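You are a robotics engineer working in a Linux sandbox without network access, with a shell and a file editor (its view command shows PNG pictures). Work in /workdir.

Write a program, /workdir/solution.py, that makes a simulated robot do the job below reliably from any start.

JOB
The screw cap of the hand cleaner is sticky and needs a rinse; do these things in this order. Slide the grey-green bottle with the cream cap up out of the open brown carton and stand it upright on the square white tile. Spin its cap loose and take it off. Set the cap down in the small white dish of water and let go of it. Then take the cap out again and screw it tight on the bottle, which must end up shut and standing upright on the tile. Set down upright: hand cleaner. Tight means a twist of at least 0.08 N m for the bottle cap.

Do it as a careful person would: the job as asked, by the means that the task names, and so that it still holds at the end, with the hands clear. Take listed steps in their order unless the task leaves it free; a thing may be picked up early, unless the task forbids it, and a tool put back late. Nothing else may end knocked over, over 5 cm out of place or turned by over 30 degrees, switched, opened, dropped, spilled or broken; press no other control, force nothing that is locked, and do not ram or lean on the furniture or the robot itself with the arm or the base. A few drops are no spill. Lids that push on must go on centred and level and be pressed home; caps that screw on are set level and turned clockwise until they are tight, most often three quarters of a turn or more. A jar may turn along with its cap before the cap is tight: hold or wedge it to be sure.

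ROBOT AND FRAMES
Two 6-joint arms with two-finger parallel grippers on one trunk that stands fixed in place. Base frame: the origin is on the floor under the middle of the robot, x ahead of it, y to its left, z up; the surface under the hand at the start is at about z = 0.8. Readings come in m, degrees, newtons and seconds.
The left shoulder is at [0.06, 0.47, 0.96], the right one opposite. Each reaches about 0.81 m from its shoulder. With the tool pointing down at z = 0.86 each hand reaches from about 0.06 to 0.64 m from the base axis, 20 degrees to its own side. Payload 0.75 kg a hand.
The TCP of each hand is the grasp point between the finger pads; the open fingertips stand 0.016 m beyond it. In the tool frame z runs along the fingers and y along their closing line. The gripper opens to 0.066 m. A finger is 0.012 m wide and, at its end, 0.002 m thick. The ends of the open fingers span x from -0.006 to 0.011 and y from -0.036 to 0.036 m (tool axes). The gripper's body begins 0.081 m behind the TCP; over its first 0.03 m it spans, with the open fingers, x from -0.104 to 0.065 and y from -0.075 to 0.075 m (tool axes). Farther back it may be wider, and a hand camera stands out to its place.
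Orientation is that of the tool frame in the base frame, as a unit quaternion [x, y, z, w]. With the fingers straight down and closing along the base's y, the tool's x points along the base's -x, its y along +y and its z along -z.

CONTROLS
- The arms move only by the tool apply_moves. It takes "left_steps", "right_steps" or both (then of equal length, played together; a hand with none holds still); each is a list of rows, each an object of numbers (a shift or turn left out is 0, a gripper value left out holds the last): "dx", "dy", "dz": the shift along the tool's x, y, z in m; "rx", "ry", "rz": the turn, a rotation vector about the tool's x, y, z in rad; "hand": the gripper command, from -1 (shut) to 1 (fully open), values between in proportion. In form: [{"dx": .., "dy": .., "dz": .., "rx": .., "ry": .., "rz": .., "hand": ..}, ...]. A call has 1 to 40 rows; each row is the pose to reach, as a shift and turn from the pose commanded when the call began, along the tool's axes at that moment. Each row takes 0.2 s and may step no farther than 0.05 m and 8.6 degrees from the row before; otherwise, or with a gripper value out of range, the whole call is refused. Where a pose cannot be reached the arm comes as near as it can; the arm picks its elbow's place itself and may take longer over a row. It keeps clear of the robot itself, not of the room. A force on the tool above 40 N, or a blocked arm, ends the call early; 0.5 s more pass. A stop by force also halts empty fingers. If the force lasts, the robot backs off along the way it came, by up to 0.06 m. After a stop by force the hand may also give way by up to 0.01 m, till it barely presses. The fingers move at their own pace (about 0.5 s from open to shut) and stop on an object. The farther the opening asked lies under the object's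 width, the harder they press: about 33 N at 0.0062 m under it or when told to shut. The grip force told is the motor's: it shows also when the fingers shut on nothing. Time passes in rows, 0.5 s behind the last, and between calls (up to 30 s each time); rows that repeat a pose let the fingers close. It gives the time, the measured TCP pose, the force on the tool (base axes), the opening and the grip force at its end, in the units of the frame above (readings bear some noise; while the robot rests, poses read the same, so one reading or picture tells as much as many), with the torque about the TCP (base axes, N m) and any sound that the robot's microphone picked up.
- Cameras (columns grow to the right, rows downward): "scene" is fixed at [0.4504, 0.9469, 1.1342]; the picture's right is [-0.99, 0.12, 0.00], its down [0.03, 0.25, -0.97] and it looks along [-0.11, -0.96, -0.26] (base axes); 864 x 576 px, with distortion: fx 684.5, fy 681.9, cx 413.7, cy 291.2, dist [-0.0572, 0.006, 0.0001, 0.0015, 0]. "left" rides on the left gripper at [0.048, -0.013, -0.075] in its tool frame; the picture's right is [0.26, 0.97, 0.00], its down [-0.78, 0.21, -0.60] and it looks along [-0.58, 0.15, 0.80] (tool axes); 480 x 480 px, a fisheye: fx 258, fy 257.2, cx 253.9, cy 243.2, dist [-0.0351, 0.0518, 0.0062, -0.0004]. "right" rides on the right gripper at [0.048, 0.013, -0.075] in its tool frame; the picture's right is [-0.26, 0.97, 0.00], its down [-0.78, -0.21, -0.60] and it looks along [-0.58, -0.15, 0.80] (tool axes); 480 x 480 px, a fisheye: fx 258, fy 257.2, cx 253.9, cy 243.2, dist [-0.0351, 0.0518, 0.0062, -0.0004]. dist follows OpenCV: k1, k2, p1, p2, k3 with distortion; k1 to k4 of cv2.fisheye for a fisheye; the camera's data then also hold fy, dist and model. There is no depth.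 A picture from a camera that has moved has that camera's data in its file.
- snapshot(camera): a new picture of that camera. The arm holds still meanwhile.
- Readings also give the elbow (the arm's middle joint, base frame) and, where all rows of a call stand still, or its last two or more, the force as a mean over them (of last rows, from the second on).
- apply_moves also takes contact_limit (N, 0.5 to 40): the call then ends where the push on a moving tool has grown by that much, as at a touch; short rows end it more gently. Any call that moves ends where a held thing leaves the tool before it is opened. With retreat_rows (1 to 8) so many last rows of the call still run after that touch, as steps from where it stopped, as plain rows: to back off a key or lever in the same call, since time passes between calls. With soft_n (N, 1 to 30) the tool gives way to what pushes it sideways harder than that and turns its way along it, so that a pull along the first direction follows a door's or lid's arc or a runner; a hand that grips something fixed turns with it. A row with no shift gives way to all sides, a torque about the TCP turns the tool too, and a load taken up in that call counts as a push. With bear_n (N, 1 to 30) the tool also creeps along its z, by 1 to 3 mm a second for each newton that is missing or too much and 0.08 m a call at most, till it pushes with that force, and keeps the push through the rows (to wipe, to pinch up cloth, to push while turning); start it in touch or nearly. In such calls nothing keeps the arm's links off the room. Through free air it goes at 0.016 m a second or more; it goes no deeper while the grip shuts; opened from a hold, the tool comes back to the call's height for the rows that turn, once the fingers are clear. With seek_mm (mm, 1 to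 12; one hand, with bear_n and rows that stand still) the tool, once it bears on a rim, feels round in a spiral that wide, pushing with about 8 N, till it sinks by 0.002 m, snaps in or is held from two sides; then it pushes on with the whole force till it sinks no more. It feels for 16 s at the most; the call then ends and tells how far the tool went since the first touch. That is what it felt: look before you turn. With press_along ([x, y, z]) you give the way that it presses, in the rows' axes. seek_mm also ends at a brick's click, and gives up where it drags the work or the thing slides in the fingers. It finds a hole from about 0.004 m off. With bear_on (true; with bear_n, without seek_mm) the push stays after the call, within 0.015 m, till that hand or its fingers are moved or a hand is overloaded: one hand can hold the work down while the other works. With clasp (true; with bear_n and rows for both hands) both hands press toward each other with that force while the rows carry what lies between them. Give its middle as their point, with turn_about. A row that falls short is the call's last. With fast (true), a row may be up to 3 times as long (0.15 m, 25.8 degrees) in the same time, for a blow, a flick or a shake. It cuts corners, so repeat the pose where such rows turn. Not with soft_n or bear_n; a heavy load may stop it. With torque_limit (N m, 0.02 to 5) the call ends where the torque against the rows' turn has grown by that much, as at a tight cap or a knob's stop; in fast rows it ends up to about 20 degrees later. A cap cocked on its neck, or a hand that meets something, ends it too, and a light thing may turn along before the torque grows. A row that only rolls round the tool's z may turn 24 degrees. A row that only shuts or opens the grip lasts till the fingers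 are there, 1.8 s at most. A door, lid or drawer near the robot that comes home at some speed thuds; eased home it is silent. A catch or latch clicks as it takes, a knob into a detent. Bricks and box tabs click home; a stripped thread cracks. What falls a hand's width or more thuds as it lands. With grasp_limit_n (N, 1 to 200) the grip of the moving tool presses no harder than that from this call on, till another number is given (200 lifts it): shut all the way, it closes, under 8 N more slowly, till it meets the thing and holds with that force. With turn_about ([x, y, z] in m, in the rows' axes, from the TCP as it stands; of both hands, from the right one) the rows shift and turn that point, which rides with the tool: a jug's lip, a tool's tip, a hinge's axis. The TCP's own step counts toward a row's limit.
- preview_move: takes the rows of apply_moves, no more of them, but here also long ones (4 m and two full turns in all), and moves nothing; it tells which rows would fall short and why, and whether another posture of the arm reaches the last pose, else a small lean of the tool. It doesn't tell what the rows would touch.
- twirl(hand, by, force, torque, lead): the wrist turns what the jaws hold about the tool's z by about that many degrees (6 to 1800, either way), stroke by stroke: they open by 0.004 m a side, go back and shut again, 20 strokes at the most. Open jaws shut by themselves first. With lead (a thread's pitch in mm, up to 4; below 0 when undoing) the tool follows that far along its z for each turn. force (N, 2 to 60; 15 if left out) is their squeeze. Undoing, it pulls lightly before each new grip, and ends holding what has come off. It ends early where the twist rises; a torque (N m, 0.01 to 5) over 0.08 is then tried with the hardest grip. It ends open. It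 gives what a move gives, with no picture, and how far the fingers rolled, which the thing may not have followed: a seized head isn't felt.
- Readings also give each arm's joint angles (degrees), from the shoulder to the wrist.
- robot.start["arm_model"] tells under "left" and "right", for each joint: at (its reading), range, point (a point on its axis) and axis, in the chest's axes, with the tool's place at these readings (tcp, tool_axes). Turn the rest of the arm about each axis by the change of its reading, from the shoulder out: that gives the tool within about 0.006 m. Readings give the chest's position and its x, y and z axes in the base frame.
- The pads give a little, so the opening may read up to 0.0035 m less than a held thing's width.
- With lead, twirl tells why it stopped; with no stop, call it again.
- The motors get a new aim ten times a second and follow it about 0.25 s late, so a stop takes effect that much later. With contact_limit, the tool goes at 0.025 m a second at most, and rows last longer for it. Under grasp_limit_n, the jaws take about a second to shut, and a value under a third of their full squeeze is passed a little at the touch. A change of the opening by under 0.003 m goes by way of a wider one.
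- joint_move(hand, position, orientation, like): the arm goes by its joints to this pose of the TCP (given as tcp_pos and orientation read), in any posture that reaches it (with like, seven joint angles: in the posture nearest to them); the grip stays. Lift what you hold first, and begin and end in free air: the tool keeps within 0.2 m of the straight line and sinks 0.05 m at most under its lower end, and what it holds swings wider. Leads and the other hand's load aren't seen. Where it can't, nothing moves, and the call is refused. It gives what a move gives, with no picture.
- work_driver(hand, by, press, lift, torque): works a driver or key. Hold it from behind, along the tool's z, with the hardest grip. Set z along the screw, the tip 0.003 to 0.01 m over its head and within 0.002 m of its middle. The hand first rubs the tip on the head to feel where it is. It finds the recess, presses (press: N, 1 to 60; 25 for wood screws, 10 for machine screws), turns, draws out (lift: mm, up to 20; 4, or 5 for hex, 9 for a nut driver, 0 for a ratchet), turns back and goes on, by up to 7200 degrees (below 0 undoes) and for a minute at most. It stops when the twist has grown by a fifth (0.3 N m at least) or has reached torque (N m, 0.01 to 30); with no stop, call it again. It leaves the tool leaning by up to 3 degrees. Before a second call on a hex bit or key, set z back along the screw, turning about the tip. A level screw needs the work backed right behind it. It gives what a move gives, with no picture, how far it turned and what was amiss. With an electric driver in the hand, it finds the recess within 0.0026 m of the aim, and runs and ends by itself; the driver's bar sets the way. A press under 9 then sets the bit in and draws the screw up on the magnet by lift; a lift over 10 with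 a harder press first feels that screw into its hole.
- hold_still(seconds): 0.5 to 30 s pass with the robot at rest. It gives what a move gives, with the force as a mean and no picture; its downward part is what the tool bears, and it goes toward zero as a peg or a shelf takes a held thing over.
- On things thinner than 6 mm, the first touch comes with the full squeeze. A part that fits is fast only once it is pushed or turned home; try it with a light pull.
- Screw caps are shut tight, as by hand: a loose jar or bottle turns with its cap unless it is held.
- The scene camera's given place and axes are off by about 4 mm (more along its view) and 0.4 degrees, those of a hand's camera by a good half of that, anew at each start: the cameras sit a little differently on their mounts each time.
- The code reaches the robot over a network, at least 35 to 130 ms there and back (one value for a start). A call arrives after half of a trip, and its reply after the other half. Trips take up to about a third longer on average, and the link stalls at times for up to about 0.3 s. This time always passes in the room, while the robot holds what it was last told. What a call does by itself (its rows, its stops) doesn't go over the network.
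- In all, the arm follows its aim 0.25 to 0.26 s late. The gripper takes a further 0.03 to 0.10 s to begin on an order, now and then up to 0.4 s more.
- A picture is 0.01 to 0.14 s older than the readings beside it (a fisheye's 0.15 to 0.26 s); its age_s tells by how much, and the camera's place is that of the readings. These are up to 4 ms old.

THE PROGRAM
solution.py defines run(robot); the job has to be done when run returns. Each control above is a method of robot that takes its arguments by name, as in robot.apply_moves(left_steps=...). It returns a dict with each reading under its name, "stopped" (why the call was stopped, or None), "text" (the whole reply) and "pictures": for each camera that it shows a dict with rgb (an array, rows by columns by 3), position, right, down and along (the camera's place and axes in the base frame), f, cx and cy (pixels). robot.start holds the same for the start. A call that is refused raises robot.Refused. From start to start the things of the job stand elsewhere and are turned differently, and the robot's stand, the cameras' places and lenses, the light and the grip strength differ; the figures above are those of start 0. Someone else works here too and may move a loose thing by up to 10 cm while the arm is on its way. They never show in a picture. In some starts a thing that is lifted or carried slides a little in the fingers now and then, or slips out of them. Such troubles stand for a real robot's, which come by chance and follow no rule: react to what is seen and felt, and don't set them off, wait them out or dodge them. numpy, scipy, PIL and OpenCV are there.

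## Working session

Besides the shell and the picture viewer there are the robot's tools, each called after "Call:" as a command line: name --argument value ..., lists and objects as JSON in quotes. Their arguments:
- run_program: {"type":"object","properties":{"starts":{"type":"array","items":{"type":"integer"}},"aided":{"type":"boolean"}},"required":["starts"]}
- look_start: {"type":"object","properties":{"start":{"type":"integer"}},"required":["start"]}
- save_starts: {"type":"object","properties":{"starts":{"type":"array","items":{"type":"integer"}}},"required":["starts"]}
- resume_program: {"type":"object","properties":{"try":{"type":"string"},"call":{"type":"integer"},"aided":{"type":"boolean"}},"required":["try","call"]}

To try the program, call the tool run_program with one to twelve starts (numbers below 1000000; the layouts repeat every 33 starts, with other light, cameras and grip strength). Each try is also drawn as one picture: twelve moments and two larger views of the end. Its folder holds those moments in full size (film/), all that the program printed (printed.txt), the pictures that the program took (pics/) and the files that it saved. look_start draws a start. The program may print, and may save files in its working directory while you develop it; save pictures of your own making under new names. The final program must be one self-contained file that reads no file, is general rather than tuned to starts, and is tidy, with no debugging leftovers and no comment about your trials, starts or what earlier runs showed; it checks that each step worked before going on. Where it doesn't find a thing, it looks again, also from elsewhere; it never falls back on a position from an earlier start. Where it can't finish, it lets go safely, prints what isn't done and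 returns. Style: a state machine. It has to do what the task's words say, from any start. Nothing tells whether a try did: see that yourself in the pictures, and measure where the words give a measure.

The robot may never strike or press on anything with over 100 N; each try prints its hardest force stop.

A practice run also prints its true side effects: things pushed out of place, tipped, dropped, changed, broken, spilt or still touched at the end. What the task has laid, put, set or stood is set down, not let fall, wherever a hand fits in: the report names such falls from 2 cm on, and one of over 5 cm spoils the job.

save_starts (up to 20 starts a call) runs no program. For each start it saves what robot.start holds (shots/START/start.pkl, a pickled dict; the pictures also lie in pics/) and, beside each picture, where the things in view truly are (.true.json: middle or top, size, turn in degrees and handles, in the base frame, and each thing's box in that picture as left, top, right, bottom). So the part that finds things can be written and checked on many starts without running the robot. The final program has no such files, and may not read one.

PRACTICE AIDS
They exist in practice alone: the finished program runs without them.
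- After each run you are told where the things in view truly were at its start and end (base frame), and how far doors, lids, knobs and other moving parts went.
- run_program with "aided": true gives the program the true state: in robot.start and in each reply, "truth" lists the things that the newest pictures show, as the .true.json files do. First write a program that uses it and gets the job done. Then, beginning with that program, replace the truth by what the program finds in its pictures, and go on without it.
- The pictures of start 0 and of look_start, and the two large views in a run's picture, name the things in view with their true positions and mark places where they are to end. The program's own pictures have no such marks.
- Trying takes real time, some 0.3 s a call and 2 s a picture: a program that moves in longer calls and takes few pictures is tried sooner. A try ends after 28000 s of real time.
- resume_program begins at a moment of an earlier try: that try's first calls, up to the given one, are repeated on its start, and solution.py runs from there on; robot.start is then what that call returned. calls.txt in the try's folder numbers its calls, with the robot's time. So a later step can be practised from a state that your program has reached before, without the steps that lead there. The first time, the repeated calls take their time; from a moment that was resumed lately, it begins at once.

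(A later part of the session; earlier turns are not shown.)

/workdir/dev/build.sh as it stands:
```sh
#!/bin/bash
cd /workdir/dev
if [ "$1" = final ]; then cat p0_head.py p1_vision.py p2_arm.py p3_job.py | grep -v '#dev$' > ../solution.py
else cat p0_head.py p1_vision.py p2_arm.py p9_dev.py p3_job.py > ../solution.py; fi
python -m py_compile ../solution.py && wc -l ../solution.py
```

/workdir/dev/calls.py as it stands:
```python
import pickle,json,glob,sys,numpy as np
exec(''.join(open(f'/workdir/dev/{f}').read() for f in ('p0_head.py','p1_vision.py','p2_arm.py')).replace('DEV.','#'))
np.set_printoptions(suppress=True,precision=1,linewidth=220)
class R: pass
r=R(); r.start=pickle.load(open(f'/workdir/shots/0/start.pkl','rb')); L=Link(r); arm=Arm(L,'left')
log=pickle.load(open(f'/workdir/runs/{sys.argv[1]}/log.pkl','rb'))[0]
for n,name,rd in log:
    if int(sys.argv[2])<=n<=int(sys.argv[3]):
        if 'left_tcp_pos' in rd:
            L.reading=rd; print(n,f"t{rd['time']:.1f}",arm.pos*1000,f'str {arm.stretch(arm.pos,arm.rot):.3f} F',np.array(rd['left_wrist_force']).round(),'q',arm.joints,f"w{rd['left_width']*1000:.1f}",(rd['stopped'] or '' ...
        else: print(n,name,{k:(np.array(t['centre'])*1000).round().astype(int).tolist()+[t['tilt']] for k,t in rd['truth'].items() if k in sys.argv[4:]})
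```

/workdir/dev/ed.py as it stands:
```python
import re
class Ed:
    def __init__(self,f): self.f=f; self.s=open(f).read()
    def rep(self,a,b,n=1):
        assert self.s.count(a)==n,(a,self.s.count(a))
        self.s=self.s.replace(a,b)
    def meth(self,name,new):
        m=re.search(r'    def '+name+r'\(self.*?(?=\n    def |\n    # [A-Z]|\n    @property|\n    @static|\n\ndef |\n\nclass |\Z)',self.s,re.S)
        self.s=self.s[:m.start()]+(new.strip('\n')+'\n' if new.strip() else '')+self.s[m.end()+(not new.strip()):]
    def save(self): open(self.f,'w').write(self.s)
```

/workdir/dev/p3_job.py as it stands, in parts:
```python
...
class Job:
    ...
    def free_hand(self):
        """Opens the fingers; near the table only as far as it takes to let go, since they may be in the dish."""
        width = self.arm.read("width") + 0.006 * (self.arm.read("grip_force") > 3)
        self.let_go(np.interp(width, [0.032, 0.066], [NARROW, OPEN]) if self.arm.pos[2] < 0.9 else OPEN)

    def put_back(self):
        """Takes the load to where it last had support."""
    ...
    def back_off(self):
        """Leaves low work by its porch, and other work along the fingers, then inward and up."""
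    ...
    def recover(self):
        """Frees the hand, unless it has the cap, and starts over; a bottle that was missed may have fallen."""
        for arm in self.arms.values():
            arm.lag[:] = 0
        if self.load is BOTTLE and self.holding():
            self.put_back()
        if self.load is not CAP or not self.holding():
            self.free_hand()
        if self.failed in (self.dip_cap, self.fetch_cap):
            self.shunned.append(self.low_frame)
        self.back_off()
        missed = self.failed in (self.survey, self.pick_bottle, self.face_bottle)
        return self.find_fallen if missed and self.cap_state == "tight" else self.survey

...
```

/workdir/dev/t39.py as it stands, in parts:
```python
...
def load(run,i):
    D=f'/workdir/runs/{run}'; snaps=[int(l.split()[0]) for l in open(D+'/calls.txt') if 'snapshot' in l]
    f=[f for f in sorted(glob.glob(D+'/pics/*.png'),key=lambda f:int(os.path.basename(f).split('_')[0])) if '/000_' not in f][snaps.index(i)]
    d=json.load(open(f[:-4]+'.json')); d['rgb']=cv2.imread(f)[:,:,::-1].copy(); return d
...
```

```bash
cd /workdir/dev; cp final_v12.py ../solution.py; R=$(ls ../runs | grep start73010 | tail -1); echo $R; grep -E '==|room|dipped|SETBACK|!!|slant|AGAIN|CAP_TOP' ../runs/$R/out.txt | cut -c1-170
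```

```text
059_start73010
[0] SETBACK test 
[2] == recover left 206.9
[3]   !! the left wrist leant on something, up to 10 N
[3] == survey left 210.6
[6] == face_bottle left 213.8
[12] == find_dish left 228.5
[16]   room (105, 4) 13.33 1114 slant 8.65 needed 3.0
[18] == dip_cap left 242.4
[28]   dipped [-0.6 -0.3 10.6] [ 1.  -1.3  6.1] 23.0
[31]   see CAP_TOP 0.85 [540 332 811] tilt [1.5 1.1] hand [ 2.5  2.1 49.3] B[503 141 871] y97 t0 C[538 330 811] y-19 t0
[31] == fetch_cap left 260.2
[35]   see CAP_TOP 0.78 [540 332 811] tilt [1.5 1.2] hand [ 5.6 -0.5 31.7] B[503 141 871] y97 t0 C[538 330 811] y-19 t0
[37]   see CAP_TOP 0.82 [540 332 811] tilt [1.5 1.2] hand [ 4.7  1.  34.5] B[503 141 871] y97 t0 C[538 330 811] y-19 t0
[39]   see CAP_TOP 0.79 [540 332 811] tilt [1.5 1.1] hand [ 2.4  3.1 18. ] B[503 141 871] y97 t0 C[538 330 811] y-19 t0
[41]   see CAP_TOP 0.71 [541 332 811] tilt [1.5 1.2] hand [ 3.6 -0.3 13.6] B[503 141 871] y97 t0 C[539 330 811] y-19 t0
[44] == face_bottle left 277.8
[51] == seat_cap left 289.9
[52]   slant 6.69 stretch 565.19
[69] == spin_down left 312.4
[119] == tighten left 401.7
[148] == survey left 454.9
```

```bash
cd /workdir/dev; ./build.sh final; awk 'length>120' ../solution.py | wc -l; cp ../solution.py final_v13.py; ./build.sh; cat sm.sh
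```

```text
1274 ../solution.py
0
1337 ../solution.py
#!/bin/bash
# compact summary of runs
for d in /workdir/runs/$1*; do echo -n "$(basename $d): "; grep -E '^\[[0-9]+\] (==|SETBACK|  off tile|  room|  !!MOVED)' $d/out.txt | sed -E 's/^\[([0-9]+)\] == ([a-z_]+) (.)[a-z]+ .*/\2@\1/; s/^\[([0-9]+)\] SETBACK (.*)/**\2@\1**/; s/^\[[0-9]+\]   off tile ([0-9]+).* true (.*)/(\1:\2)/; s/^\[[0-9]+\]   room (\([^)]*\)) (-?[0-9]+).*/room\1\2/; s/^\[[0-9]+\]   !!MOVED/MOVED/; s/prepare@0//; s/_bottle/B/; s/_cap/C/; s/ +/ /g' | tr '\n' ' '; echo; done
```

Call:
run_program --starts '[73043,73076,73109,73029,73039,73072,73048,73059,73092,73030,73018,73012]' --aided true

```text
start 73043: the program ran to its end; ended at 433 s after 248 calls; force stops 0; side effects: none; picture: runs/060_start73043/film.png
truly, at the start (base frame, m): hand cleaner bottle middle [0.495, -0.062, 0.869], turned 66.0 degrees; baking tile top [0.519, 0.12, 0.805], turned -111.0 degrees; bottle cap middle [0.495, -0.062, 0.936], turned 66.0 degrees; mixing dish top [0.539, 0.329, 0.804], turned 118.0 degrees; open carton middle [0.5, -0.07, 0.842], turned 90.0 degrees; baking tile middle [0.519, 0.12, 0.803], turned -111.0 degrees; mixing dish middle [0.539, 0.329, 0.813], turned 118.0 degrees
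truly, at the end (base frame, m): hand cleaner bottle middle [0.503, 0.155, 0.871], turned -5.0 degrees; baking tile top [0.519, 0.12, 0.805], turned -111.0 degrees; bottle cap middle [0.503, 0.155, 0.938], turned 100.0 degrees; mixing dish top [0.533, 0.334, 0.804], turned 121.0 degrees; top left small parts cabinet drawer middle [0.65, 0.43, 1.048], slid to 0.0 (shut 0.0, open 0.125); second left small parts cabinet drawer middle [0.65, 0.43, 0.975], slid to 0.0 (shut 0.0, open 0.125); top second small parts cabinet drawer middle [0.65, 0.527, 1.048], slid to 0.0 (shut 0.0, open 0.125); marbled clay charm middle [0.649, 0.43, 0.96], turned -180.0 degrees; open carton middle [0.5, -0.07, 0.842], turned 90.0 degrees; mixing dish middle [0.533, 0.334, 0.813], turned 121.0 degrees; second second small parts cabinet drawer middle [0.65, 0.527, 0.975], slid to 0.0 (shut 0.0, open 0.125); marbled clay charm middle [0.649, 0.527, 0.96], turned -170.0 degrees; third left small parts cabinet drawer middle [0.65, 0.43, 0.902], slid to 0.0 (shut 0.0, open 0.125); marbled clay charm middle [0.649, 0.43, 0.887], turned 140.0 degrees
truly, parts that move: top left small parts cabinet drawer slides from 0 (shut) to 125 (open) mm: 0 at the start, 0 to 0 on the way, 0 at the end; second left small parts cabinet drawer slides from 0 (shut) to 125 (open) mm: 0 at the start, 0 to 0 on the way, 0 at the end; top second small parts cabinet drawer slides from 0 (shut) to 125 (open) mm: 0 at the start, 0 to 0 on the way, 0 at the end; second second small parts cabinet drawer slides from 0 (shut) to 125 (open) mm: 0 at the start, 0 to 0 on the way, 0 at the end; third left small parts cabinet drawer slides from 0 (shut) to 125 (open) mm: 0 at the start, 0 to 0 on the way, 0 at the end; bottom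 left small parts cabinet drawer slides from 0 (shut) to 125 (open) mm: 0 at the start, 0 to 0 on the way, 0 at the end; third second small parts cabinet drawer slides from 0 (shut) to 125 (open) mm: 0 at the start, 0 to 0 on the way, 0 at the end
The cap is rinsed and tight, and the bottle stands on the tile.

start 73076: the program ran to its end; ended at 405 s after 230 calls; force stops 0; side effects: none; picture: runs/060_start73076/film.png
truly, at the start (base frame, m): hand cleaner bottle middle [0.495, -0.062, 0.869], turned 66.0 degrees; baking tile top [0.519, 0.12, 0.805], turned -111.0 degrees; bottle cap middle [0.495, -0.062, 0.936], turned 66.0 degrees; mixing dish top [0.539, 0.329, 0.804], turned 118.0 degrees; open carton middle [0.5, -0.07, 0.842], turned 90.0 degrees; baking tile middle [0.519, 0.12, 0.803], turned -111.0 degrees; mixing dish middle [0.539, 0.329, 0.813], turned 118.0 degrees
truly, at the end (base frame, m): hand cleaner bottle middle [0.504, 0.151, 0.871], turned -95.0 degrees; baking tile top [0.519, 0.12, 0.805], turned -111.0 degrees; bottle cap middle [0.504, 0.151, 0.938], turned 20.0 degrees; mixing dish top [0.538, 0.328, 0.804], turned 118.0 degrees; open carton middle [0.5, -0.07, 0.842], turned 90.0 degrees; mixing dish middle [0.538, 0.328, 0.813], turned 118.0 degrees
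The cap is rinsed and tight, and the bottle stands on the tile.

start 73109: the program ran to its end; ended at 448 s after 260 calls; force stops 0; side effects: none; picture: runs/060_start73109/film.png
truly, at the start (base frame, m): hand cleaner bottle middle [0.495, -0.062, 0.869], turned 66.0 degrees; baking tile top [0.519, 0.12, 0.805], turned -111.0 degrees; bottle cap middle [0.495, -0.062, 0.936], turned 66.0 degrees; mixing dish top [0.539, 0.329, 0.804], turned 118.0 degrees; open carton middle [0.5, -0.07, 0.842], turned 90.0 degrees; baking tile middle [0.519, 0.12, 0.803], turned -111.0 degrees; mixing dish middle [0.539, 0.329, 0.813], turned 118.0 degrees
truly, at the end (base frame, m): hand cleaner bottle middle [0.499, 0.15, 0.871], turned -28.0 degrees; baking tile top [0.519, 0.119, 0.805], turned -111.0 degrees; bottle cap middle [0.499, 0.15, 0.938], turned 78.0 degrees; mixing dish top [0.534, 0.331, 0.804], turned 117.0 degrees; open carton middle [0.5, -0.07, 0.842], turned 90.0 degrees; mixing dish middle [0.534, 0.331, 0.813], turned 117.0 degrees
The cap is rinsed and tight, and the bottle stands on the tile.

start 73029: the program ran to its end; ended at 412 s after 239 calls; force stops 0; side effects: none; picture: runs/060_start73029/film.png
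truly, at the start (base frame, m): hand cleaner bottle middle [0.495, -0.012, 0.869], turned 66.0 degrees; baking tile top [0.411, 0.249, 0.805], turned 98.0 degrees; bottle cap middle [0.495, -0.012, 0.936], turned 66.0 degrees; mixing dish top [0.513, 0.398, 0.804], turned -135.0 degrees; baking tile middle [0.411, 0.249, 0.803], turned 98.0 degrees; open carton middle [0.5, -0.02, 0.842], turned 90.0 degrees; mixing dish middle [0.513, 0.398, 0.813], turned -135.0 degrees; top left small parts cabinet drawer middle [0.65, 0.48, 1.048], slid to 0.0 (shut 0.0, open 0.125); second left small parts cabinet drawer middle [0.65, 0.48, 0.975], slid to 0.0 (shut 0.0, open 0.125); third left small parts cabinet drawer middle [0.65, 0.48, 0.902], slid to 0.0 (shut 0.0, open 0.125)
truly, at the end (base frame, m): hand cleaner bottle middle [0.42, 0.254, 0.871], turned 24.0 degrees; baking tile top [0.411, 0.249, 0.805], turned 98.0 degrees; bottle cap middle [0.42, 0.254, 0.938], turned 178.0 degrees; mixing dish top [0.515, 0.397, 0.804], turned -134.0 degrees; baking tile middle [0.411, 0.249, 0.803], turned 98.0 degrees; top left small parts cabinet drawer middle [0.65, 0.48, 1.048], slid to 0.0 (shut 0.0, open 0.125); mixing dish middle [0.515, 0.397, 0.813], turned -134.0 degrees; second left small parts cabinet drawer middle [0.65, 0.48, 0.975], slid to 0.0 (shut 0.0, open 0.125); open carton middle [0.5, -0.02, 0.842], turned 90.0 degrees; third left small parts cabinet drawer middle [0.65, 0.48, 0.902], slid to 0.0 (shut 0.0, open 0.125); second second small parts cabinet drawer middle [0.65, 0.577, 0.975], slid to 0.0 (shut 0.0, open 0.125)
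truly, parts that move: top left small parts cabinet drawer slides from 0 (shut) to 125 (open) mm: 0 at the start, 0 to 0 on the way, 0 at the end; second left small parts cabinet drawer slides from 0 (shut) to 125 (open) mm: 0 at the start, 0 to 0 on the way, 0 at the end; third left small parts cabinet drawer slides from 0 (shut) to 125 (open) mm: 0 at the start, 0 to 0 on the way, 0 at the end; second second small parts cabinet drawer slides from 0 (shut) to 125 (open) mm: 0 at the start, 0 to 0 on the way, 0 at the end; bottom left small parts cabinet drawer slides from 0 (shut) to 125 (open) mm: 0 at the start, 0 to 0 on the way, 0 at the end; third second small parts cabinet drawer slides from 0 (shut) to 125 (open) mm: 0 at the start, 0 to 0 on the way, 0 at the end; bottom second small parts cabinet drawer slides from 0 (shut) to 125 (open) mm: 0 at the start, 0 to 0 on the way, 0 at the end; second third small parts cabinet drawer slides from 0 (shut) to 125 (open) mm: 0 at the start, 0 to 0 on the way, 0 at the end
The cap is rinsed and tight, and the bottle stands on the tile.

start 73039: the program ran to its end; ended at 751 s after 411 calls; force stops 0; side effects: cleaner bottle tipped; picture: runs/060_start73039/film.png
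truly, at the start (base frame, m): hand cleaner bottle middle [0.545, -0.062, 0.869], turned 66.0 degrees; baking tile top [0.593, 0.14, 0.805], turned 111.0 degrees; bottle cap middle [0.545, -0.062, 0.936], turned 66.0 degrees; mixing dish top [0.571, 0.351, 0.804], turned 167.0 degrees; open carton middle [0.55, -0.07, 0.842], turned 90.0 degrees; baking tile middle [0.593, 0.14, 0.803], turned 111.0 degrees; mixing dish middle [0.571, 0.351, 0.813], turned 167.0 degrees
truly, at the end (base frame, m): hand cleaner bottle middle [0.771, 0.327, 0.831], turned -107.0 degrees; baking tile top [0.593, 0.14, 0.805], turned 111.0 degrees; mixing dish top [0.554, 0.348, 0.804], turned 163.0 degrees; mixing dish middle [0.554, 0.348, 0.813], turned 163.0 degrees; open carton middle [0.55, -0.07, 0.842], turned 90.0 degrees
Setback: the arm was stopped (stopped in row 9 (left hand): the held thing left the tool; the commanded pose is now the measured one).
Setback: the bottle slipped out of the fingers.
Setback: the bottle is not where it was.
Setback: cannot find the bottle.
Setback: the bottle is not where it was.
Setback: cannot find the bottle.
Setback: the bottle is not where it was.
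Setback: cannot find the bottle.
Setback: the bottle does not come to stand on the tile.
Not done: standing the bottle on the tile.

start 73072: the program ran to its end; ended at 491 s after 297 calls; force stops 0; side effects: none; picture: runs/060_start73072/film.png
truly, at the start (base frame, m): hand cleaner bottle middle [0.545, -0.062, 0.869], turned 66.0 degrees; baking tile top [0.593, 0.14, 0.805], turned 111.0 degrees; bottle cap middle [0.545, -0.062, 0.936], turned 66.0 degrees; mixing dish top [0.571, 0.351, 0.804], turned 167.0 degrees; baking tile middle [0.593, 0.14, 0.803], turned 111.0 degrees; open carton middle [0.55, -0.07, 0.842], turned 90.0 degrees; mixing dish middle [0.571, 0.351, 0.813], turned 167.0 degrees
truly, at the end (base frame, m): hand cleaner bottle middle [0.594, 0.138, 0.871], turned -21.0 degrees; baking tile top [0.593, 0.14, 0.805], turned 111.0 degrees; bottle cap middle [0.594, 0.138, 0.938], turned 73.0 degrees; mixing dish top [0.57, 0.351, 0.804], turned 169.0 degrees; top left small parts cabinet drawer middle [0.7, 0.43, 1.048], slid to 0.0 (shut 0.0, open 0.125); mixing dish middle [0.57, 0.351, 0.813], turned 169.0 degrees; second left small parts cabinet drawer middle [0.7, 0.43, 0.975], slid to 0.0 (shut 0.0, open 0.125); open carton middle [0.55, -0.07, 0.842], turned 90.0 degrees
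truly, parts that move: top left small parts cabinet drawer slides from 0 (shut) to 125 (open) mm: 0 at the start, 0 to 0 on the way, 0 at the end; second left small parts cabinet drawer slides from 0 (shut) to 125 (open) mm: 0 at the start, 0 to 0 on the way, 0 at the end; third left small parts cabinet drawer slides from 0 (shut) to 125 (open) mm: 0 at the start, 0 to 0 on the way, 0 at the end; bottom left small parts cabinet drawer slides from 0 (shut) to 125 (open) mm: 0 at the start, 0 to 0 on the way, 0 at the end; third second small parts cabinet drawer slides from 0 (shut) to 125 (open) mm: 0 at the start, 0 to 0 on the way, 0 at the end; bottom second small parts cabinet drawer slides from 0 (shut) to 125 (open) mm: 0 at the start, 0 to 0 on the way, 0 at the end
The cap is rinsed and tight, and the bottle stands on the tile.

start 73048: the program ran to its end; ended at 430 s after 253 calls; force stops 0; side effects: none; picture: runs/060_start73048/film.png
truly, at the start (base frame, m): hand cleaner bottle middle [0.495, -0.062, 0.869], turned 66.0 degrees; baking tile top [0.494, 0.103, 0.805], turned 171.0 degrees; bottle cap middle [0.495, -0.062, 0.936], turned 66.0 degrees; mixing dish top [0.495, 0.41, 0.804], turned 8.0 degrees; open carton middle [0.5, -0.07, 0.842], turned 90.0 degrees; baking tile middle [0.494, 0.103, 0.803], turned 171.0 degrees; mixing dish middle [0.495, 0.41, 0.813], turned 8.0 degrees
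truly, at the end (base frame, m): hand cleaner bottle middle [0.471, 0.127, 0.871], turned -35.0 degrees; baking tile top [0.494, 0.103, 0.805], turned 171.0 degrees; bottle cap middle [0.471, 0.127, 0.938], turned -9.0 degrees; mixing dish top [0.496, 0.409, 0.804], turned 7.0 degrees; mixing dish middle [0.496, 0.409, 0.813], turned 7.0 degrees; open carton middle [0.5, -0.07, 0.842], turned 90.0 degrees
The cap is rinsed and tight, and the bottle stands on the tile.

start 73059: the program ran to its end; ended at 454 s after 256 calls; force stops 0; side effects: none; picture: runs/060_start73059/film.png
truly, at the start (base frame, m): hand cleaner bottle middle [0.545, -0.062, 0.869], turned 66.0 degrees; baking tile top [0.457, 0.126, 0.805], turned -176.0 degrees; bottle cap middle [0.545, -0.062, 0.936], turned 66.0 degrees; mixing dish top [0.553, 0.417, 0.804], turned -108.0 degrees; baking tile middle [0.457, 0.126, 0.803], turned -176.0 degrees; mixing dish middle [0.553, 0.417, 0.813], turned -108.0 degrees; open carton middle [0.55, -0.07, 0.842], turned 90.0 degrees
truly, at the end (base frame, m): hand cleaner bottle middle [0.431, 0.146, 0.871], turned -135.0 degrees; baking tile top [0.457, 0.126, 0.805], turned -176.0 degrees; bottle cap middle [0.431, 0.146, 0.938], turned -73.0 degrees; mixing dish top [0.553, 0.418, 0.804], turned -108.0 degrees; mixing dish middle [0.553, 0.418, 0.813], turned -108.0 degrees; baking tile middle [0.457, 0.126, 0.803], turned -176.0 degrees; open carton middle [0.55, -0.07, 0.842], turned 90.0 degrees
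The cap is rinsed and tight, and the bottle stands on the tile.

start 73092: the program ran to its end; ended at 452 s after 254 calls; force stops 0; side effects: none; picture: runs/060_start73092/film.png
truly, at the start (base frame, m): hand cleaner bottle middle [0.545, -0.062, 0.869], turned 66.0 degrees; baking tile top [0.457, 0.126, 0.805], turned -176.0 degrees; bottle cap middle [0.545, -0.062, 0.936], turned 66.0 degrees; mixing dish top [0.553, 0.417, 0.804], turned -108.0 degrees; baking tile middle [0.457, 0.126, 0.803], turned -176.0 degrees; open carton middle [0.55, -0.07, 0.842], turned 90.0 degrees; mixing dish middle [0.553, 0.417, 0.813], turned -108.0 degrees
truly, at the end (base frame, m): hand cleaner bottle middle [0.433, 0.144, 0.871], turned -160.0 degrees; baking tile top [0.457, 0.126, 0.805], turned -176.0 degrees; bottle cap middle [0.433, 0.144, 0.938], turned -66.0 degrees; mixing dish top [0.55, 0.42, 0.804], turned -109.0 degrees; mixing dish middle [0.55, 0.42, 0.813], turned -109.0 degrees; baking tile middle [0.457, 0.126, 0.803], turned -176.0 degrees; open carton middle [0.55, -0.07, 0.842], turned 90.0 degrees
The cap is rinsed and tight, and the bottle stands on the tile.

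start 73030: the program ran to its end; ended at 470 s after 275 calls; force stops 0; side effects: none; picture: runs/060_start73030/film.png
truly, at the start (base frame, m): hand cleaner bottle middle [0.495, -0.112, 0.869], turned 66.0 degrees; baking tile top [0.421, 0.102, 0.805], turned -132.0 degrees; bottle cap middle [0.495, -0.112, 0.936], turned 66.0 degrees; mixing dish top [0.507, 0.289, 0.804], turned -39.0 degrees; baking tile middle [0.421, 0.102, 0.803], turned -132.0 degrees; open carton middle [0.5, -0.12, 0.842], turned 90.0 degrees; mixing dish middle [0.507, 0.289, 0.813], turned -39.0 degrees; top left small parts cabinet drawer middle [0.65, 0.38, 1.048], slid to 0.0 (shut 0.0, open 0.125); second left small parts cabinet drawer middle [0.65, 0.38, 0.975], slid to 0.0 (shut 0.0, open 0.125); marbled clay charm middle [0.649, 0.38, 0.96], turned 180.0 degrees; third left small parts cabinet drawer middle [0.65, 0.38, 0.902], slid to 0.0 (shut 0.0, open 0.125); marbled clay charm middle [0.649, 0.38, 0.887], turned 140.0 degrees
truly, at the end (base frame, m): hand cleaner bottle middle [0.416, 0.112, 0.871], turned 21.0 degrees; baking tile top [0.421, 0.102, 0.805], turned -132.0 degrees; bottle cap middle [0.416, 0.112, 0.938], turned 96.0 degrees; mixing dish top [0.507, 0.289, 0.804], turned -39.0 degrees; top left small parts cabinet drawer middle [0.65, 0.38, 1.048], slid to 0.0 (shut 0.0, open 0.125); second left small parts cabinet drawer middle [0.65, 0.38, 0.975], slid to 0.0 (shut 0.0, open 0.125); marbled clay charm middle [0.649, 0.38, 0.96], turned 180.0 degrees; mixing dish middle [0.507, 0.289, 0.813], turned -39.0 degrees; open carton middle [0.5, -0.12, 0.842], turned 90.0 degrees; third left small parts cabinet drawer middle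 [0.65, 0.38, 0.902], slid to 0.0 (shut 0.0, open 0.125); marbled clay charm middle [0.649, 0.38, 0.887], turned 140.0 degrees; baking tile middle [0.421, 0.102, 0.803], turned -132.0 degrees
truly, parts that move: top left small parts cabinet drawer slides from 0 (shut) to 125 (open) mm: 0 at the start, 0 to 0 on the way, 0 at the end; second left small parts cabinet drawer slides from 0 (shut) to 125 (open) mm: 0 at the start, 0 to 0 on the way, 0 at the end; third left small parts cabinet drawer slides from 0 (shut) to 125 (open) mm: 0 at the start, 0 to 0 on the way, 0 at the end
The cap is rinsed and tight, and the bottle stands on the tile.

start 73018: the program ran to its end; ended at 449 s after 263 calls; force stops 0; side effects: none; picture: runs/060_start73018/film.png
truly, at the start (base frame, m): hand cleaner bottle middle [0.545, -0.112, 0.869], turned 66.0 degrees; baking tile top [0.485, 0.046, 0.805], turned 175.0 degrees; bottle cap middle [0.545, -0.112, 0.936], turned 66.0 degrees; mixing dish top [0.595, 0.235, 0.804], turned -114.0 degrees; baking tile middle [0.485, 0.046, 0.803], turned 175.0 degrees; open carton middle [0.55, -0.12, 0.842], turned 90.0 degrees; mixing dish middle [0.595, 0.235, 0.813], turned -114.0 degrees
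truly, at the end (base frame, m): hand cleaner bottle middle [0.485, 0.044, 0.871], turned -58.0 degrees; baking tile top [0.485, 0.046, 0.805], turned 175.0 degrees; bottle cap middle [0.485, 0.044, 0.938], turned -13.0 degrees; mixing dish top [0.595, 0.235, 0.804], turned -114.0 degrees; open carton middle [0.55, -0.12, 0.842], turned 90.0 degrees; mixing dish middle [0.595, 0.235, 0.813], turned -114.0 degrees
truly, parts that move: third left small parts cabinet drawer slides from 0 (shut) to 125 (open) mm: 0 at the start, 0 to 0 on the way, 0 at the end; bottom left small parts cabinet drawer slides from 0 (shut) to 125 (open) mm: 0 at the start, 0 to 0 on the way, 0 at the end
The cap is rinsed and tight, and the bottle stands on the tile.

start 73012: the program ran to its end; ended at 417 s after 242 calls; force stops 0; side effects: none; picture: runs/060_start73012/film.png
truly, at the start (base frame, m): hand cleaner bottle middle [0.495, -0.062, 0.869], turned 66.0 degrees; baking tile top [0.54, 0.121, 0.805], turned 117.0 degrees; bottle cap middle [0.495, -0.062, 0.936], turned 66.0 degrees; mixing dish top [0.531, 0.298, 0.804], turned 162.0 degrees; open carton middle [0.5, -0.07, 0.842], turned 90.0 degrees; baking tile middle [0.54, 0.121, 0.803], turned 117.0 degrees; mixing dish middle [0.531, 0.298, 0.813], turned 162.0 degrees; top left small parts cabinet drawer middle [0.65, 0.43, 1.048], slid to 0.0 (shut 0.0, open 0.125); second left small parts cabinet drawer middle [0.65, 0.43, 0.975], slid to 0.0 (shut 0.0, open 0.125)
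truly, at the end (base frame, m): hand cleaner bottle middle [0.51, 0.13, 0.871], turned -95.0 degrees; baking tile top [0.54, 0.121, 0.805], turned 117.0 degrees; bottle cap middle [0.51, 0.13, 0.938], turned -67.0 degrees; mixing dish top [0.531, 0.298, 0.804], turned 163.0 degrees; top left small parts cabinet drawer middle [0.65, 0.43, 1.048], slid to 0.0 (shut 0.0, open 0.125); second left small parts cabinet drawer middle [0.65, 0.43, 0.975], slid to 0.0 (shut 0.0, open 0.125); top second small parts cabinet drawer middle [0.65, 0.527, 1.048], slid to 0.0 (shut 0.0, open 0.125); mixing dish middle [0.531, 0.298, 0.813], turned 163.0 degrees; open carton middle [0.5, -0.07, 0.842], turned 90.0 degrees; second second small parts cabinet drawer middle [0.65, 0.527, 0.975], slid to 0.0 (shut 0.0, open 0.125); third left small parts cabinet drawer middle [0.65, 0.43, 0.902], slid to 0.0 (shut 0.0, open 0.125)
truly, parts that move: top left small parts cabinet drawer slides from 0 (shut) to 125 (open) mm: 0 at the start, 0 to 0 on the way, 0 at the end; second left small parts cabinet drawer slides from 0 (shut) to 125 (open) mm: 0 at the start, 0 to 0 on the way, 0 at the end; top second small parts cabinet drawer slides from 0 (shut) to 125 (open) mm: 0 at the start, 0 to 0 on the way, 0 at the end; second second small parts cabinet drawer slides from 0 (shut) to 125 (open) mm: 0 at the start, 0 to 0 on the way, 0 at the end; third left small parts cabinet drawer slides from 0 (shut) to 125 (open) mm: 0 at the start, 0 to 0 on the way, 0 at the end; top third small parts cabinet drawer slides from 0 (shut) to 125 (open) mm: 0 at the start, 0 to 0 on the way, 0 at the end; bottom left small parts cabinet drawer slides from 0 (shut) to 125 (open) mm: 0 at the start, 0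 to 0 on the way, 0 at the end; third second small parts cabinet drawer slides from 0 (shut) to 125 (open) mm: 0 at the start, 0 to 0 on the way, 0 at the end
The cap is rinsed and tight, and the bottle stands on the tile.
```

```bash
cd /workdir/dev; cp final_v13.py ../solution.py; for d in ../runs/060_start*; do echo "$d"; grep -E 'room|SETBACK|!!|AGAIN|seat missed' $d/out.txt | cut -c1-150 | head -8; done
```

```text
../runs/060_start73012
[113]   room (25, 0) 30.0 894 slant 9.82 needed 6.0
../runs/060_start73018
[99]   room (30, 0) 27.7 750 slant 9.3 needed 6.0
[228] AGAIN the bottle does not come to stand on the tile
../runs/060_start73029
[118]   room (-110, 0) 17.33 793 slant 1.44 needed -5.0
../runs/060_start73030
[136]   room (-85, 0) 26.92 929 slant 0.48 needed -5.0
../runs/060_start73039
[24]   !! stopped in row 9 (left hand): the held thing left the tool; the commanded pose is now the measured one
[24] SETBACK the arm was stopped (stopped in row 9 (left hand): the held thing left the tool; the commanded pose is now the measured one) 
[158]   room (95, 4) 16.24 922 slant 8.97 needed 9.0
[173]   !!MOVED dish [0.571, 0.351, 0.813] [0.566, 0.35, 0.813]
[187]   !!MOVED dish [0.562, 0.349, 0.816] [0.557, 0.349, 0.815]
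[213]   seat missed
[223]   seat missed
[324] AGAIN the bottle does not come to stand on the tile
../runs/060_start73043
[127]   room (-95, 12) 16.03 1151 slant 10.67 needed 2.0
[143]   !!MOVED dish [0.539, 0.329, 0.813] [0.533, 0.334, 0.813]
../runs/060_start73048
[105]   room (-135, 0) 15.04 624 slant 7.4 needed -2.0
../runs/060_start73059
[105]   room (-140, 4) 16.4 662 slant 6.05 needed -5.0
../runs/060_start73072
[127]   room (-10, 0) 15.86 780 slant 16.59 needed 11.0
[272] AGAIN the bottle does not come to stand on the tile
../runs/060_start73076
[110]   room (15, 0) 9.72 1003 slant 6.85 needed 3.0
../runs/060_start73092
[125]   room (-140, 4) 15.85 641 slant 5.7 needed -5.0
../runs/060_start73109
[123]   room (-95, 12) 14.79 1044 slant 11.63 needed 1.0
[138]   !!MOVED dish [0.539, 0.329, 0.813] [0.534, 0.331, 0.813]
```

```bash
cd /workdir/dev; sed -n '/^\[32[0-9]\] == survey/,/== find_fallen/p' ../runs/060_start73039/out.txt | grep -v '^ \|^Trace\|^Trouble\|^$' | cut -c1-190 | head -40; python calls.py 060_start73039 325 352 bottle cap | cut -c1-170; echo; sed -n '1,/== face_bottle/p' ../runs/060_start73039/out.txt | grep -E '==|lift|SETBACK|down|off tile|miss' | cut -c1-150
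```

```text
[322] == survey left 545.3
[324]   scan WHOLE_BODY 0.89 [545 113 950] tilt [-2.7 -0.5] hand [-167.8   23.8  332.3] B[552 164 871] y-60 t0 C[552 164 938] y33 t0
[324]   scan TILE 0.98 [577  85 828] tilt [-4.4 -2.6] hand [-145.6   29.3  460.2] [0.593, 0.14, 0.803]
[324]   off tile 34.99 [-36.1  27.    0. ] true 37 [-41.  24.]
[324] AGAIN the bottle does not come to stand on the tile
[324] == pick_bottle left 548.4
[327]   scan BOTTLE 0.84 [550 171 931] tilt [0.8 2. ] hand [ 45.5  57.3 167.2] B[552 164 871] y-60 t0 C[552 164 938] y33 t0
[330]   see BOTTLE 0.74 [551 177 934] tilt [0.8 1.7] hand [ 8.7  6.8 67.9] B[552 164 871] y-60 t0 C[552 164 938] y33 t0
[332]   see BOTTLE 0.75 [552 179 936] tilt [0.8 1.5] hand [ 3.3  1.7 22.7] B[552 164 871] y-60 t0 C[552 164 938] y33 t0
[336]   see BOTTLE 0.79 [552 179 937] tilt [0.7 1.4] hand [ 4.4 -0.3  9. ] B[552 164 871] y-60 t0 C[552 164 938] y33 t0
[337] == lift_bottle left 572.2
[338]   lift 24.0 [-2.   1.4  1.1] 426.41
[339]   lift 24.0 [ 0.1  0.7 29. ] 432.32
[340]   see BOTTLE 0.76 [552 179 965] tilt [1.3 0.8] hand [4.4 0.2 9.8] B[553 166 899] y-60 t1 C[552 165 966] y33 t1
[340] == stand_bottle left 575.3
[341]   !! heard: thud
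[341] SETBACK the bottle slipped out of the fingers 
[343] B[698 154 834] y-110 t95 C[759 128 828] y-122 t95
[343] == recover left 577.6
[346] == survey left 584.8
[348]   scan WHOLE_BODY 0.75 [705 288 975] tilt [-4.4 -3.7] hand [-157.9  261.4  288.4] B[771 327 831] y-107 t90 C[835 308 831] y-107 t90
[348]   scan TILE 0.98 [576  86 830] tilt [-4.1 -2. ] hand [-151.5   31.9  449.6] [0.593, 0.14, 0.803]
[348]   off tile 206.56 [164.7 186.    0. ] true 233 [178. 187.]
[348] AGAIN the bottle does not come to stand on the tile
[348] == pick_bottle left 587.6
[351]   scan BOTTLE 0.33 [822 189 942] tilt [0.6 3.6] hand [-38.1 -97.5 271.3] B[771 327 831] y-107 t90 C[835 308 831] y-107 t90
[351] SETBACK the bottle is not where it was 
[353] B[771 327 831] y-107 t90 C[835 308 831] y-107 t90
[353] == recover left 596.9
[354] == find_fallen left 599.6
325 t555.7 [ 423.7  159.9 1066.9] str 0.398 F [-7.  9. -2.] q [ 49.9  -3.7 109.1 -46.5  32.6  58.6] w65.9 
326 t557.1 [ 427.2  157.1 1065. ] str 0.401 F [-9.  9. -3.] q [ 49.6  -2.8 108.4 -45.9  32.3  58.2] w65.9 
327 snap left {'bottle': [552, 164, 871, 0], 'cap': [552, 164, 938, 0]}
328 t560.6 [500.8 184.4 979.3] str 0.398 F [-9.  6.  3.] q [ 39.9  10.3 109.  -64.2  20.8  77. ] w65.9 
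329 t562.5 [501.8 184.4 981.4] str 0.399 F [11. -7. -3.] q [ 39.9  10.3 108.8 -64.3  20.9  77. ] w65.9 
330 snap left {'bottle': [552, 164, 871, 0], 'cap': [552, 164, 938, 0]}
331 t564.9 [535.8 181.7 951.4] str 0.415 F [-11.   7.   3.] q [ 37.4  17.8 104.8 -76.5  17.9  88.2] w65.9 
332 snap left {'bottle': [552, 164, 871, 0], 'cap': [552, 164, 938, 0]}
333 t566.8 [549.7 181.  943.8] str 0.427 F [-11.   8.   2.] q [ 36.5  20.5 101.6 -72.3  18.   84. ] w65.9 
334 t568.7 [549.2 180.5 944.3] str 0.427 F [ 8. -4. -6.] q [ 36.6  20.4 101.6 -72.1  18.1  83.8] w65.9 
335 t570.2 [547.9 180.5 945.4] str 0.425 F [12. -8. -5.] q [ 36.7  20.1 102.1 -73.9  18.   85.3] w65.9 
336 snap left {'bottle': [552, 164, 871, 0], 'cap': [552, 164, 938, 0]}
337 t572.2 [547.  179.8 945.6] str 0.425 F [11. -8. -1.] q [ 36.9  20.1 102.2 -74.   18.2  85.5] w23.8 
338 t573.7 [545.  181.2 946.7] str 0.427 F [ 2.  1. -6.] q [ 36.9  19.7 101.6 -67.5  19.1  78.9] w24.0 
339 t575.3 [547.1 180.5 974.6] str 0.433 F [  2.  -0. -12.] q [ 36.7  17.3 100.1 -60.5  20.   71.1] w24.0 
340 snap left {'bottle': [553, 166, 899, 1], 'cap': [552, 165, 966, 1]}
341 t577.6 [585.3 151.8 984.6] str 0.491 F [-10.  11.   1.] q [ 39.6  26.9  83.  -55.9  32.9  72.1] w0.0 
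342 snap scene {'bottle': [686, 132, 837, 92], 'cap': [748, 107, 835, 92]}
343 snap left {'bottle': [698, 154, 834, 95], 'cap': [759, 128, 828, 95]}
344 t580.5 [585.8 152.6 985.4] str 0.491 F [ 5. -3.  1.] q [ 39.6  26.9  82.9 -56.1  33.2  72.6] w65.9 
345 t582.7 [ 552.7  153.9 1001.2] str 0.474 F [ 15. -11.  -2.] q [ 42.1  21.2  88.3 -55.3  35.5  72.5] w65.9 
346 t584.8 [ 477.1  203.2 1014.4] str 0.395 F [ 12. -10.  -2.] q [ 44.4   4.7 109.8 -62.7  34.6  83. ] w65.9 
347 t587.6 [ 326.8  330.9 1152.2] str 0.426 F [ 2. -2. -7.] q [ 18.  -25.5 101.7  14.8  79.3 -31.6] w65.9 
348 snap left {'bottle': [771, 327, 831, 90], 'cap': [835, 308, 831, 90]}
349 t595.5 [ 573.1  289.5 1059.5] str 0.441 F [-11.   8.  -3.] q [ 27.3   7.9  97.8 -49.3  29.4  60.3] w65.9 
350 t596.9 [ 575.2  289.4 1058.4] str 0.443 F [-12.   7.  -3.] q [ 27.2   8.4  97.2 -48.9  29.8  60. ] w65.9 
351 snap left {'bottle': [771, 327, 831, 90], 'cap': [835, 308, 831, 90]}
352 snap scene {'bottle': [771, 327, 831, 90], 'cap': [835, 308, 831, 90]}

[0] == prepare left 0.0
[0] == survey left 0.0
[3]   off tile 175.09 [ -54.9 -207.2    0. ] true 171 [ -48. -202.]
[3] == pick_bottle left 7.5
[22] == lift_bottle left 39.9
[23]   lift 23.8 [ 0.  -1.3 22.9] 525.81
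[24] SETBACK the arm was stopped (stopped in row 9 (left hand): the held thing left the tool; the commanded pose is now the measured one) 
[26] == recover left 43.8
[27] == survey left 46.2
[29]   off tile 168.34 [ -45.3 -195.6    0. ] true 166 [ -42. -194.]
[29] == pick_bottle left 50.7
[44] == lift_bottle left 78.3
[45]   lift 23.4 [-0.7 -1.2 21.7] 524.37
[46]   lift 23.4 [  1.3  -4.8 104.2] 543.14
[47] == stand_bottle left 82.4
[50]   miss [ 2.8 15.1 -0. ] true [  14.2   21.4 -104. ] stretch 411.37
[52]   miss [ 1.6 -2.5  0. ] true [ 13.8   6.4 -92. ] stretch 401.84
[53]   down 12.0 [-1.   2.6 11.4] [-8.1  7.4  2.6]
[54]   down 3.0 [ 0.4 -1.8  4.3] [-6.8  5.9  3.1]
[55]   down -3.0 [ 0.5  0.1 -1.8] [ 2.  -0.9  4.2]
[56]   down -9.0 [ 0.9 -0.4 -5.4] [ 1.1 -0.7  6.6]
[57]   down -15.0 [ 1.5 -0.2 -5.7] [-0.8  1.9  9.4]
[60] == survey left 105.2
[62]   off tile 34.25 [-38.1  10.    0. ] true 35 [-40.   7.]
[62] == face_bottle left 108.5
```

View /workdir/runs/060_start73039/film.png

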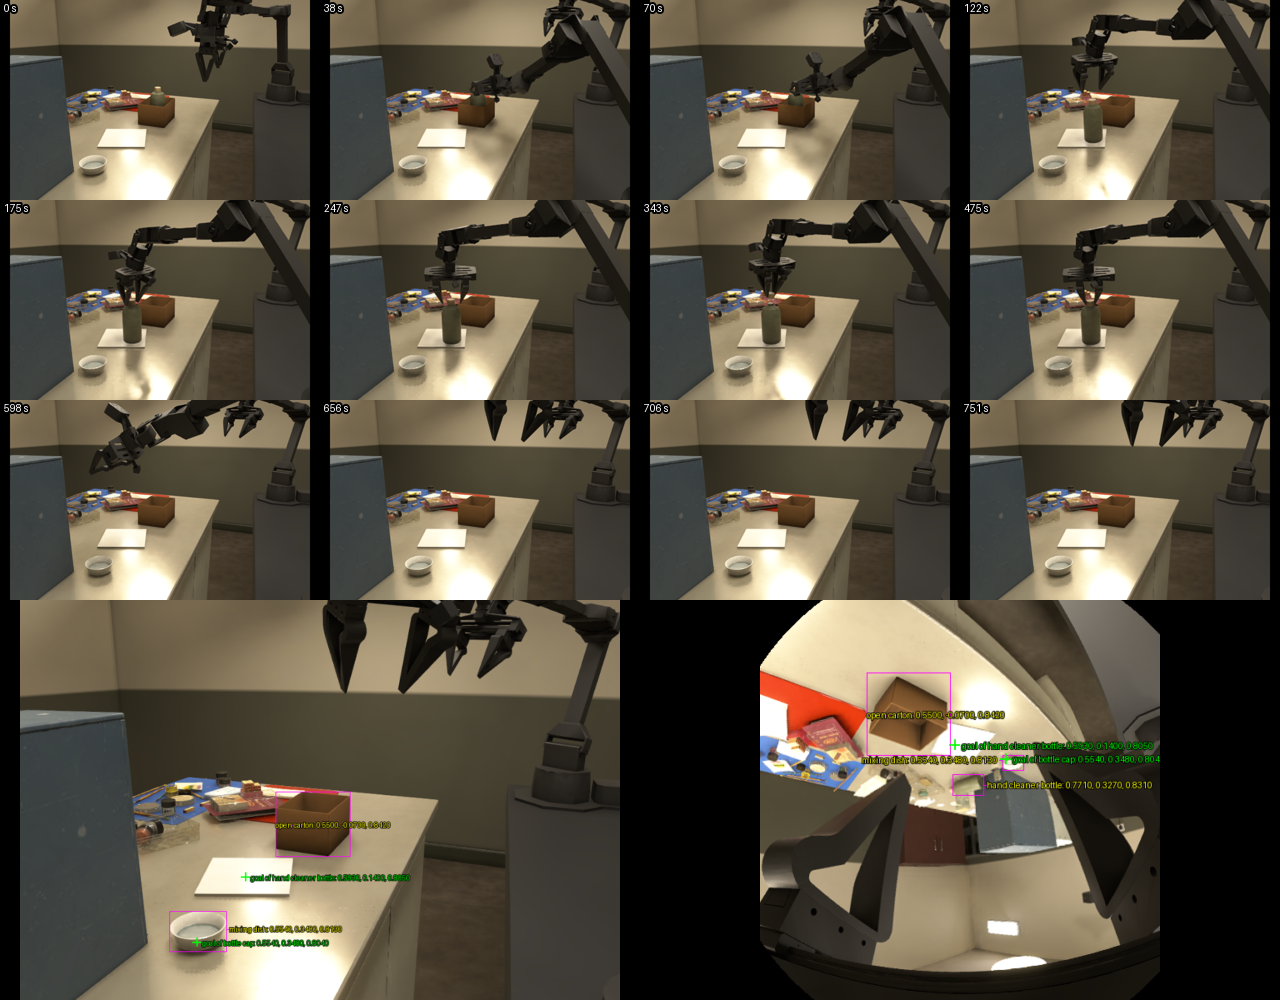

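```bash
cd /workdir/dev; python - <<'E'
import json,glob
for f in glob.glob('/workdir/shots/10/pics/*.true.json'):
    J=json.load(open(f)); J=J if isinstance(J,list) else J['things']
    for t in J:
        if 'tile' in t['name']: print({k:v for k,v in t.items() if k!='box'})
E
for d in ../runs/0{28,29,30,36,37,38,39,40,41,42,43,44,56,59,60}_start*; do [ -f $d/out.txt ] && grep -q "== tighten" $d/out.txt && { echo -n "$(basename $d | sed 's/_start/:/') "; awk '/== tighten/{f=1} /off tile/{ if(!f) a=$4"/"$(NF-2)$(NF-1)$NF; else b=b" "$0 } END{print b}' $d/out.txt | sed -E 's/\[[0-9]+\] +off tile//g; s/ +/ /g; s/ 0\. \]/]/g; s/ -0\. \]/]/g' | cut -c1-110; }; done | awk '$2>27'
```

```text
{'name': 'baking tile', 'top': [0.593, 0.14, 0.805], 'size': [0.14, 0.14], 'yaw': 111.0}
{'name': 'baking tile', 'centre': [0.593, 0.14, 0.803], 'size': [0.15, 0.15, 0.006], 'yaw': 111.0, 'tilt': 0, 'foot_top_z': [0.8, 0.806]}
{'name': 'baking tile', 'top': [0.593, 0.14, 0.805], 'size': [0.14, 0.14], 'yaw': 111.0}
{'name': 'baking tile', 'centre': [0.593, 0.14, 0.803], 'size': [0.15, 0.15, 0.006], 'yaw': 111.0, 'tilt': 0, 'foot_top_z': [0.8, 0.806]}
{'name': 'baking tile', 'top': [0.593, 0.14, 0.805], 'size': [0.14, 0.14], 'yaw': 111.0}
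{'name': 'baking tile', 'centre': [0.593, 0.14, 0.803], 'size': [0.15, 0.15, 0.006], 'yaw': 111.0, 'tilt': 0, 'foot_top_z': [0.8, 0.806]}
028:1000  46.75 [-40.8 37.7] true None 4.08 [-0.9 -4.5] true None
028:20053  42.21 [-32.2 45.2] true None 2.25 [-2.2 0.5] true None
028:2026  41.35 [-29.5 38.9] true None 1.56 [ 1.6 -0.2] true None
028:330030  38.24 [-25.2 35.8] true None 3.82 [ 3.9 -0.3] true None
028:3314  30.19 [-16.8 39.2] true None
028:334  39.99 [-44.7 24.5] true None 2.03 [ 0.9 -1.9] true None
028:5002  31.8 [-10.7 33.] true None
028:66027  41.95 [-47.8 0.] true None 2.38 [ 3.2 -0.9] true None
028:9921  48.43 [-42.8 49.2] true None 5.31 [-0.1 -5.3] true None
029:14  38.7 [-10.9 46.1] true 39 [-13. 47.] 3.04 [-2.7 -2.2] true 3 [-3. 0.]
037:51006  48.18 [-31.4 51.6] true 50 [-35. 53.]
038:10  45.36 [-54.1 30.] true 46 [-59. 26.] 7.72 [ 0.7 -7.8] true 4 [-1. -5.]
038:14  27.63 [-9.4 33.6] true 29 [-11. 35.]
038:22  40.77 [-30.3 43.4] true 39 [-31. 42.] 1.44 [ 0.8 -1.5] true 1 [ 0. -1.]
038:4  29.84 [-32.2 10.7] true 32 [-35. 9.]
038:51004  28.32 [-15.3 30.] true 29 [-14. 32.]
038:51006  41.32 [-38.1 38.2] true 45 [-42. 39.] 3.21 [-2.1 -3.] true 4 [-4. -1.]
039:10  53.18 [-45.3 43.2] true 56 [-52. 40.] 4.97 [-3.2 -6.] true 6 [-5. -4.]
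039:14  38.3 [-8.4 44.8] true 40 [-11. 47.] 1.7 [-1.8 -0.] true 3 [-2. 2.]
040:10  37.27 [-36.1 29.4] true 41 [-43. 27.] 4.17 [ 0.4 -4.2] true 3 [-2. -2.]
040:13  34.33 [-24.7 32.5] true 36 [-24. 35.] 2.52 [ 2.6 -0.5] true 2 [2. 2.]
040:22  37.29 [-26.4 39.6] true 35 [-26. 37.] 7.07 [-3. -6.9] true 3 [-2. -3.]
040:27  38.29 [-42.5 -1.8] true 39 [-44. 0.] 1.76 [ 2.2 -0.8] true 0 [0. 0.]
040:51006  38.95 [-28.9 42.2] true 41 [-32. 43.] 2.49 [-0.6 -2.4] true 3 [-3. 0.] 1.23 [-1.2 0.5] true 3 [-3. 2.]
043:51004  33.83 [-18.1 35.8] true 35 [-17. 38.] 1.29 [ 1.3 -0.4] true 2 [2. 0.]
043:51006  37.61 [-15.9 39.5] true 40 [-19. 41.] 2.72 [-2.8 -2.5] true 4 [-4. 0.]
043:62006  27.06 [ 2.3 28.7] true 27 [ 3. 29.]
059:73010  28.8 [-21.5 23.6] true 30 [-23. 24.]
060:73018  35.56 [-30.3 38.3] true 33 [-30. 36.] 6.02 [-0.7 -6.] true 2 [ 0. -2.]
060:73039  34.99 [-36.1 27.] true 37 [-41. 24.] 206.56 [164.7 186.] true 233 [178. 187.] 206.5 [164.2 187.5] true 233 [1
060:73072  32.14 [-38.4 20.1] true 33 [-42. 17.] 4.73 [ 2.9 -4.1] true 2 [ 1. -2.]
060:73109  28.81 [-19.1 29.6] true 29 [-20. 30.]
```

```bash
cd /workdir/dev; python - <<'E'
from ed import Ed
e=Ed('p3_job.py')
e.rep('''            self.put_back()
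        self.free_hand()
        self.back_off()

    def setback''','''            self.put_back()
            self.porch = None
        self.free_hand()
        self.back_off()

    def setback''')
e.save()
E
./build.sh final; cp ../solution.py final_v14.py; diff final_v12.py final_v14.py; grep -c 'DEV\|say(\|#dev' ../solution.py; awk 'length>120' ../solution.py | wc -l
```

```text
1275 ../solution.py
579a580
> WRIST_FORK = np.array([(x, y, 0) for x in (-0.03, 0, 0.03) for y in (-0.036, 0, 0.036)])
601,602c602,603
<         # For work at the table's height: the tool frame, the place to wait at, the cabinet's points.
<         self.low_frame = self.porch = self.walls = None
---
>         # For work at the table's height: the tool frame, the way in and out, the cabinet's points, frames that failed.
>         self.low_frame, self.porch, self.walls, self.shunned = None, None, None, []
740c741
<         """Leaves the work along the fingers, then inward and up."""
---
>         """Leaves low work by its porch, and other work along the fingers, then inward and up."""
742c743,748
<         if arm.pos[2] < 1.0:
---
>         if self.porch is not None:
>             if arm.pos[2] < 0.87:
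>                 arm.move(np.r_[arm.pos[:2], 0.885], arm.rot, step=0.008)
>             arm.move(self.porch, arm.rot, step=0.012)
>             self.porch = None
>         elif arm.pos[2] < 1.0:
798c804,805
<         body = (GRIPPER - self.held) @ frame.T
---
>         fork = WRIST_FORK @ spin(self.arm.azimuth(place)).T
>         body = np.vstack([GRIPPER @ frame.T, fork - 0.14 * frame[:, 2], fork - 0.21 * frame[:, 2]]) - frame @ self.held
816a824
>             failures = sum(abs(wrap(heading_of(frame) - heading_of(other))) < 20 for other in self.shunned)
818c826,827
<                     - 4e-3 * max(tip - 12, 0) - 1e-3 * max(slant - 12, 0) - 5e-3 * max(needed - slant, 0))
---
>                     - 4e-3 * max(tip - 12, 0) - 1e-3 * max(slant - 12, 0) - 5e-3 * max(needed - slant, 0)
>                     - 0.02 * failures)
1146a1156
>         self.porch = None
1228a1239,1240
>         if self.failed in (self.dip_cap, self.fetch_cap):
>             self.shunned.append(self.low_frame)
1235a1248
>             self.porch = None
0
0
```

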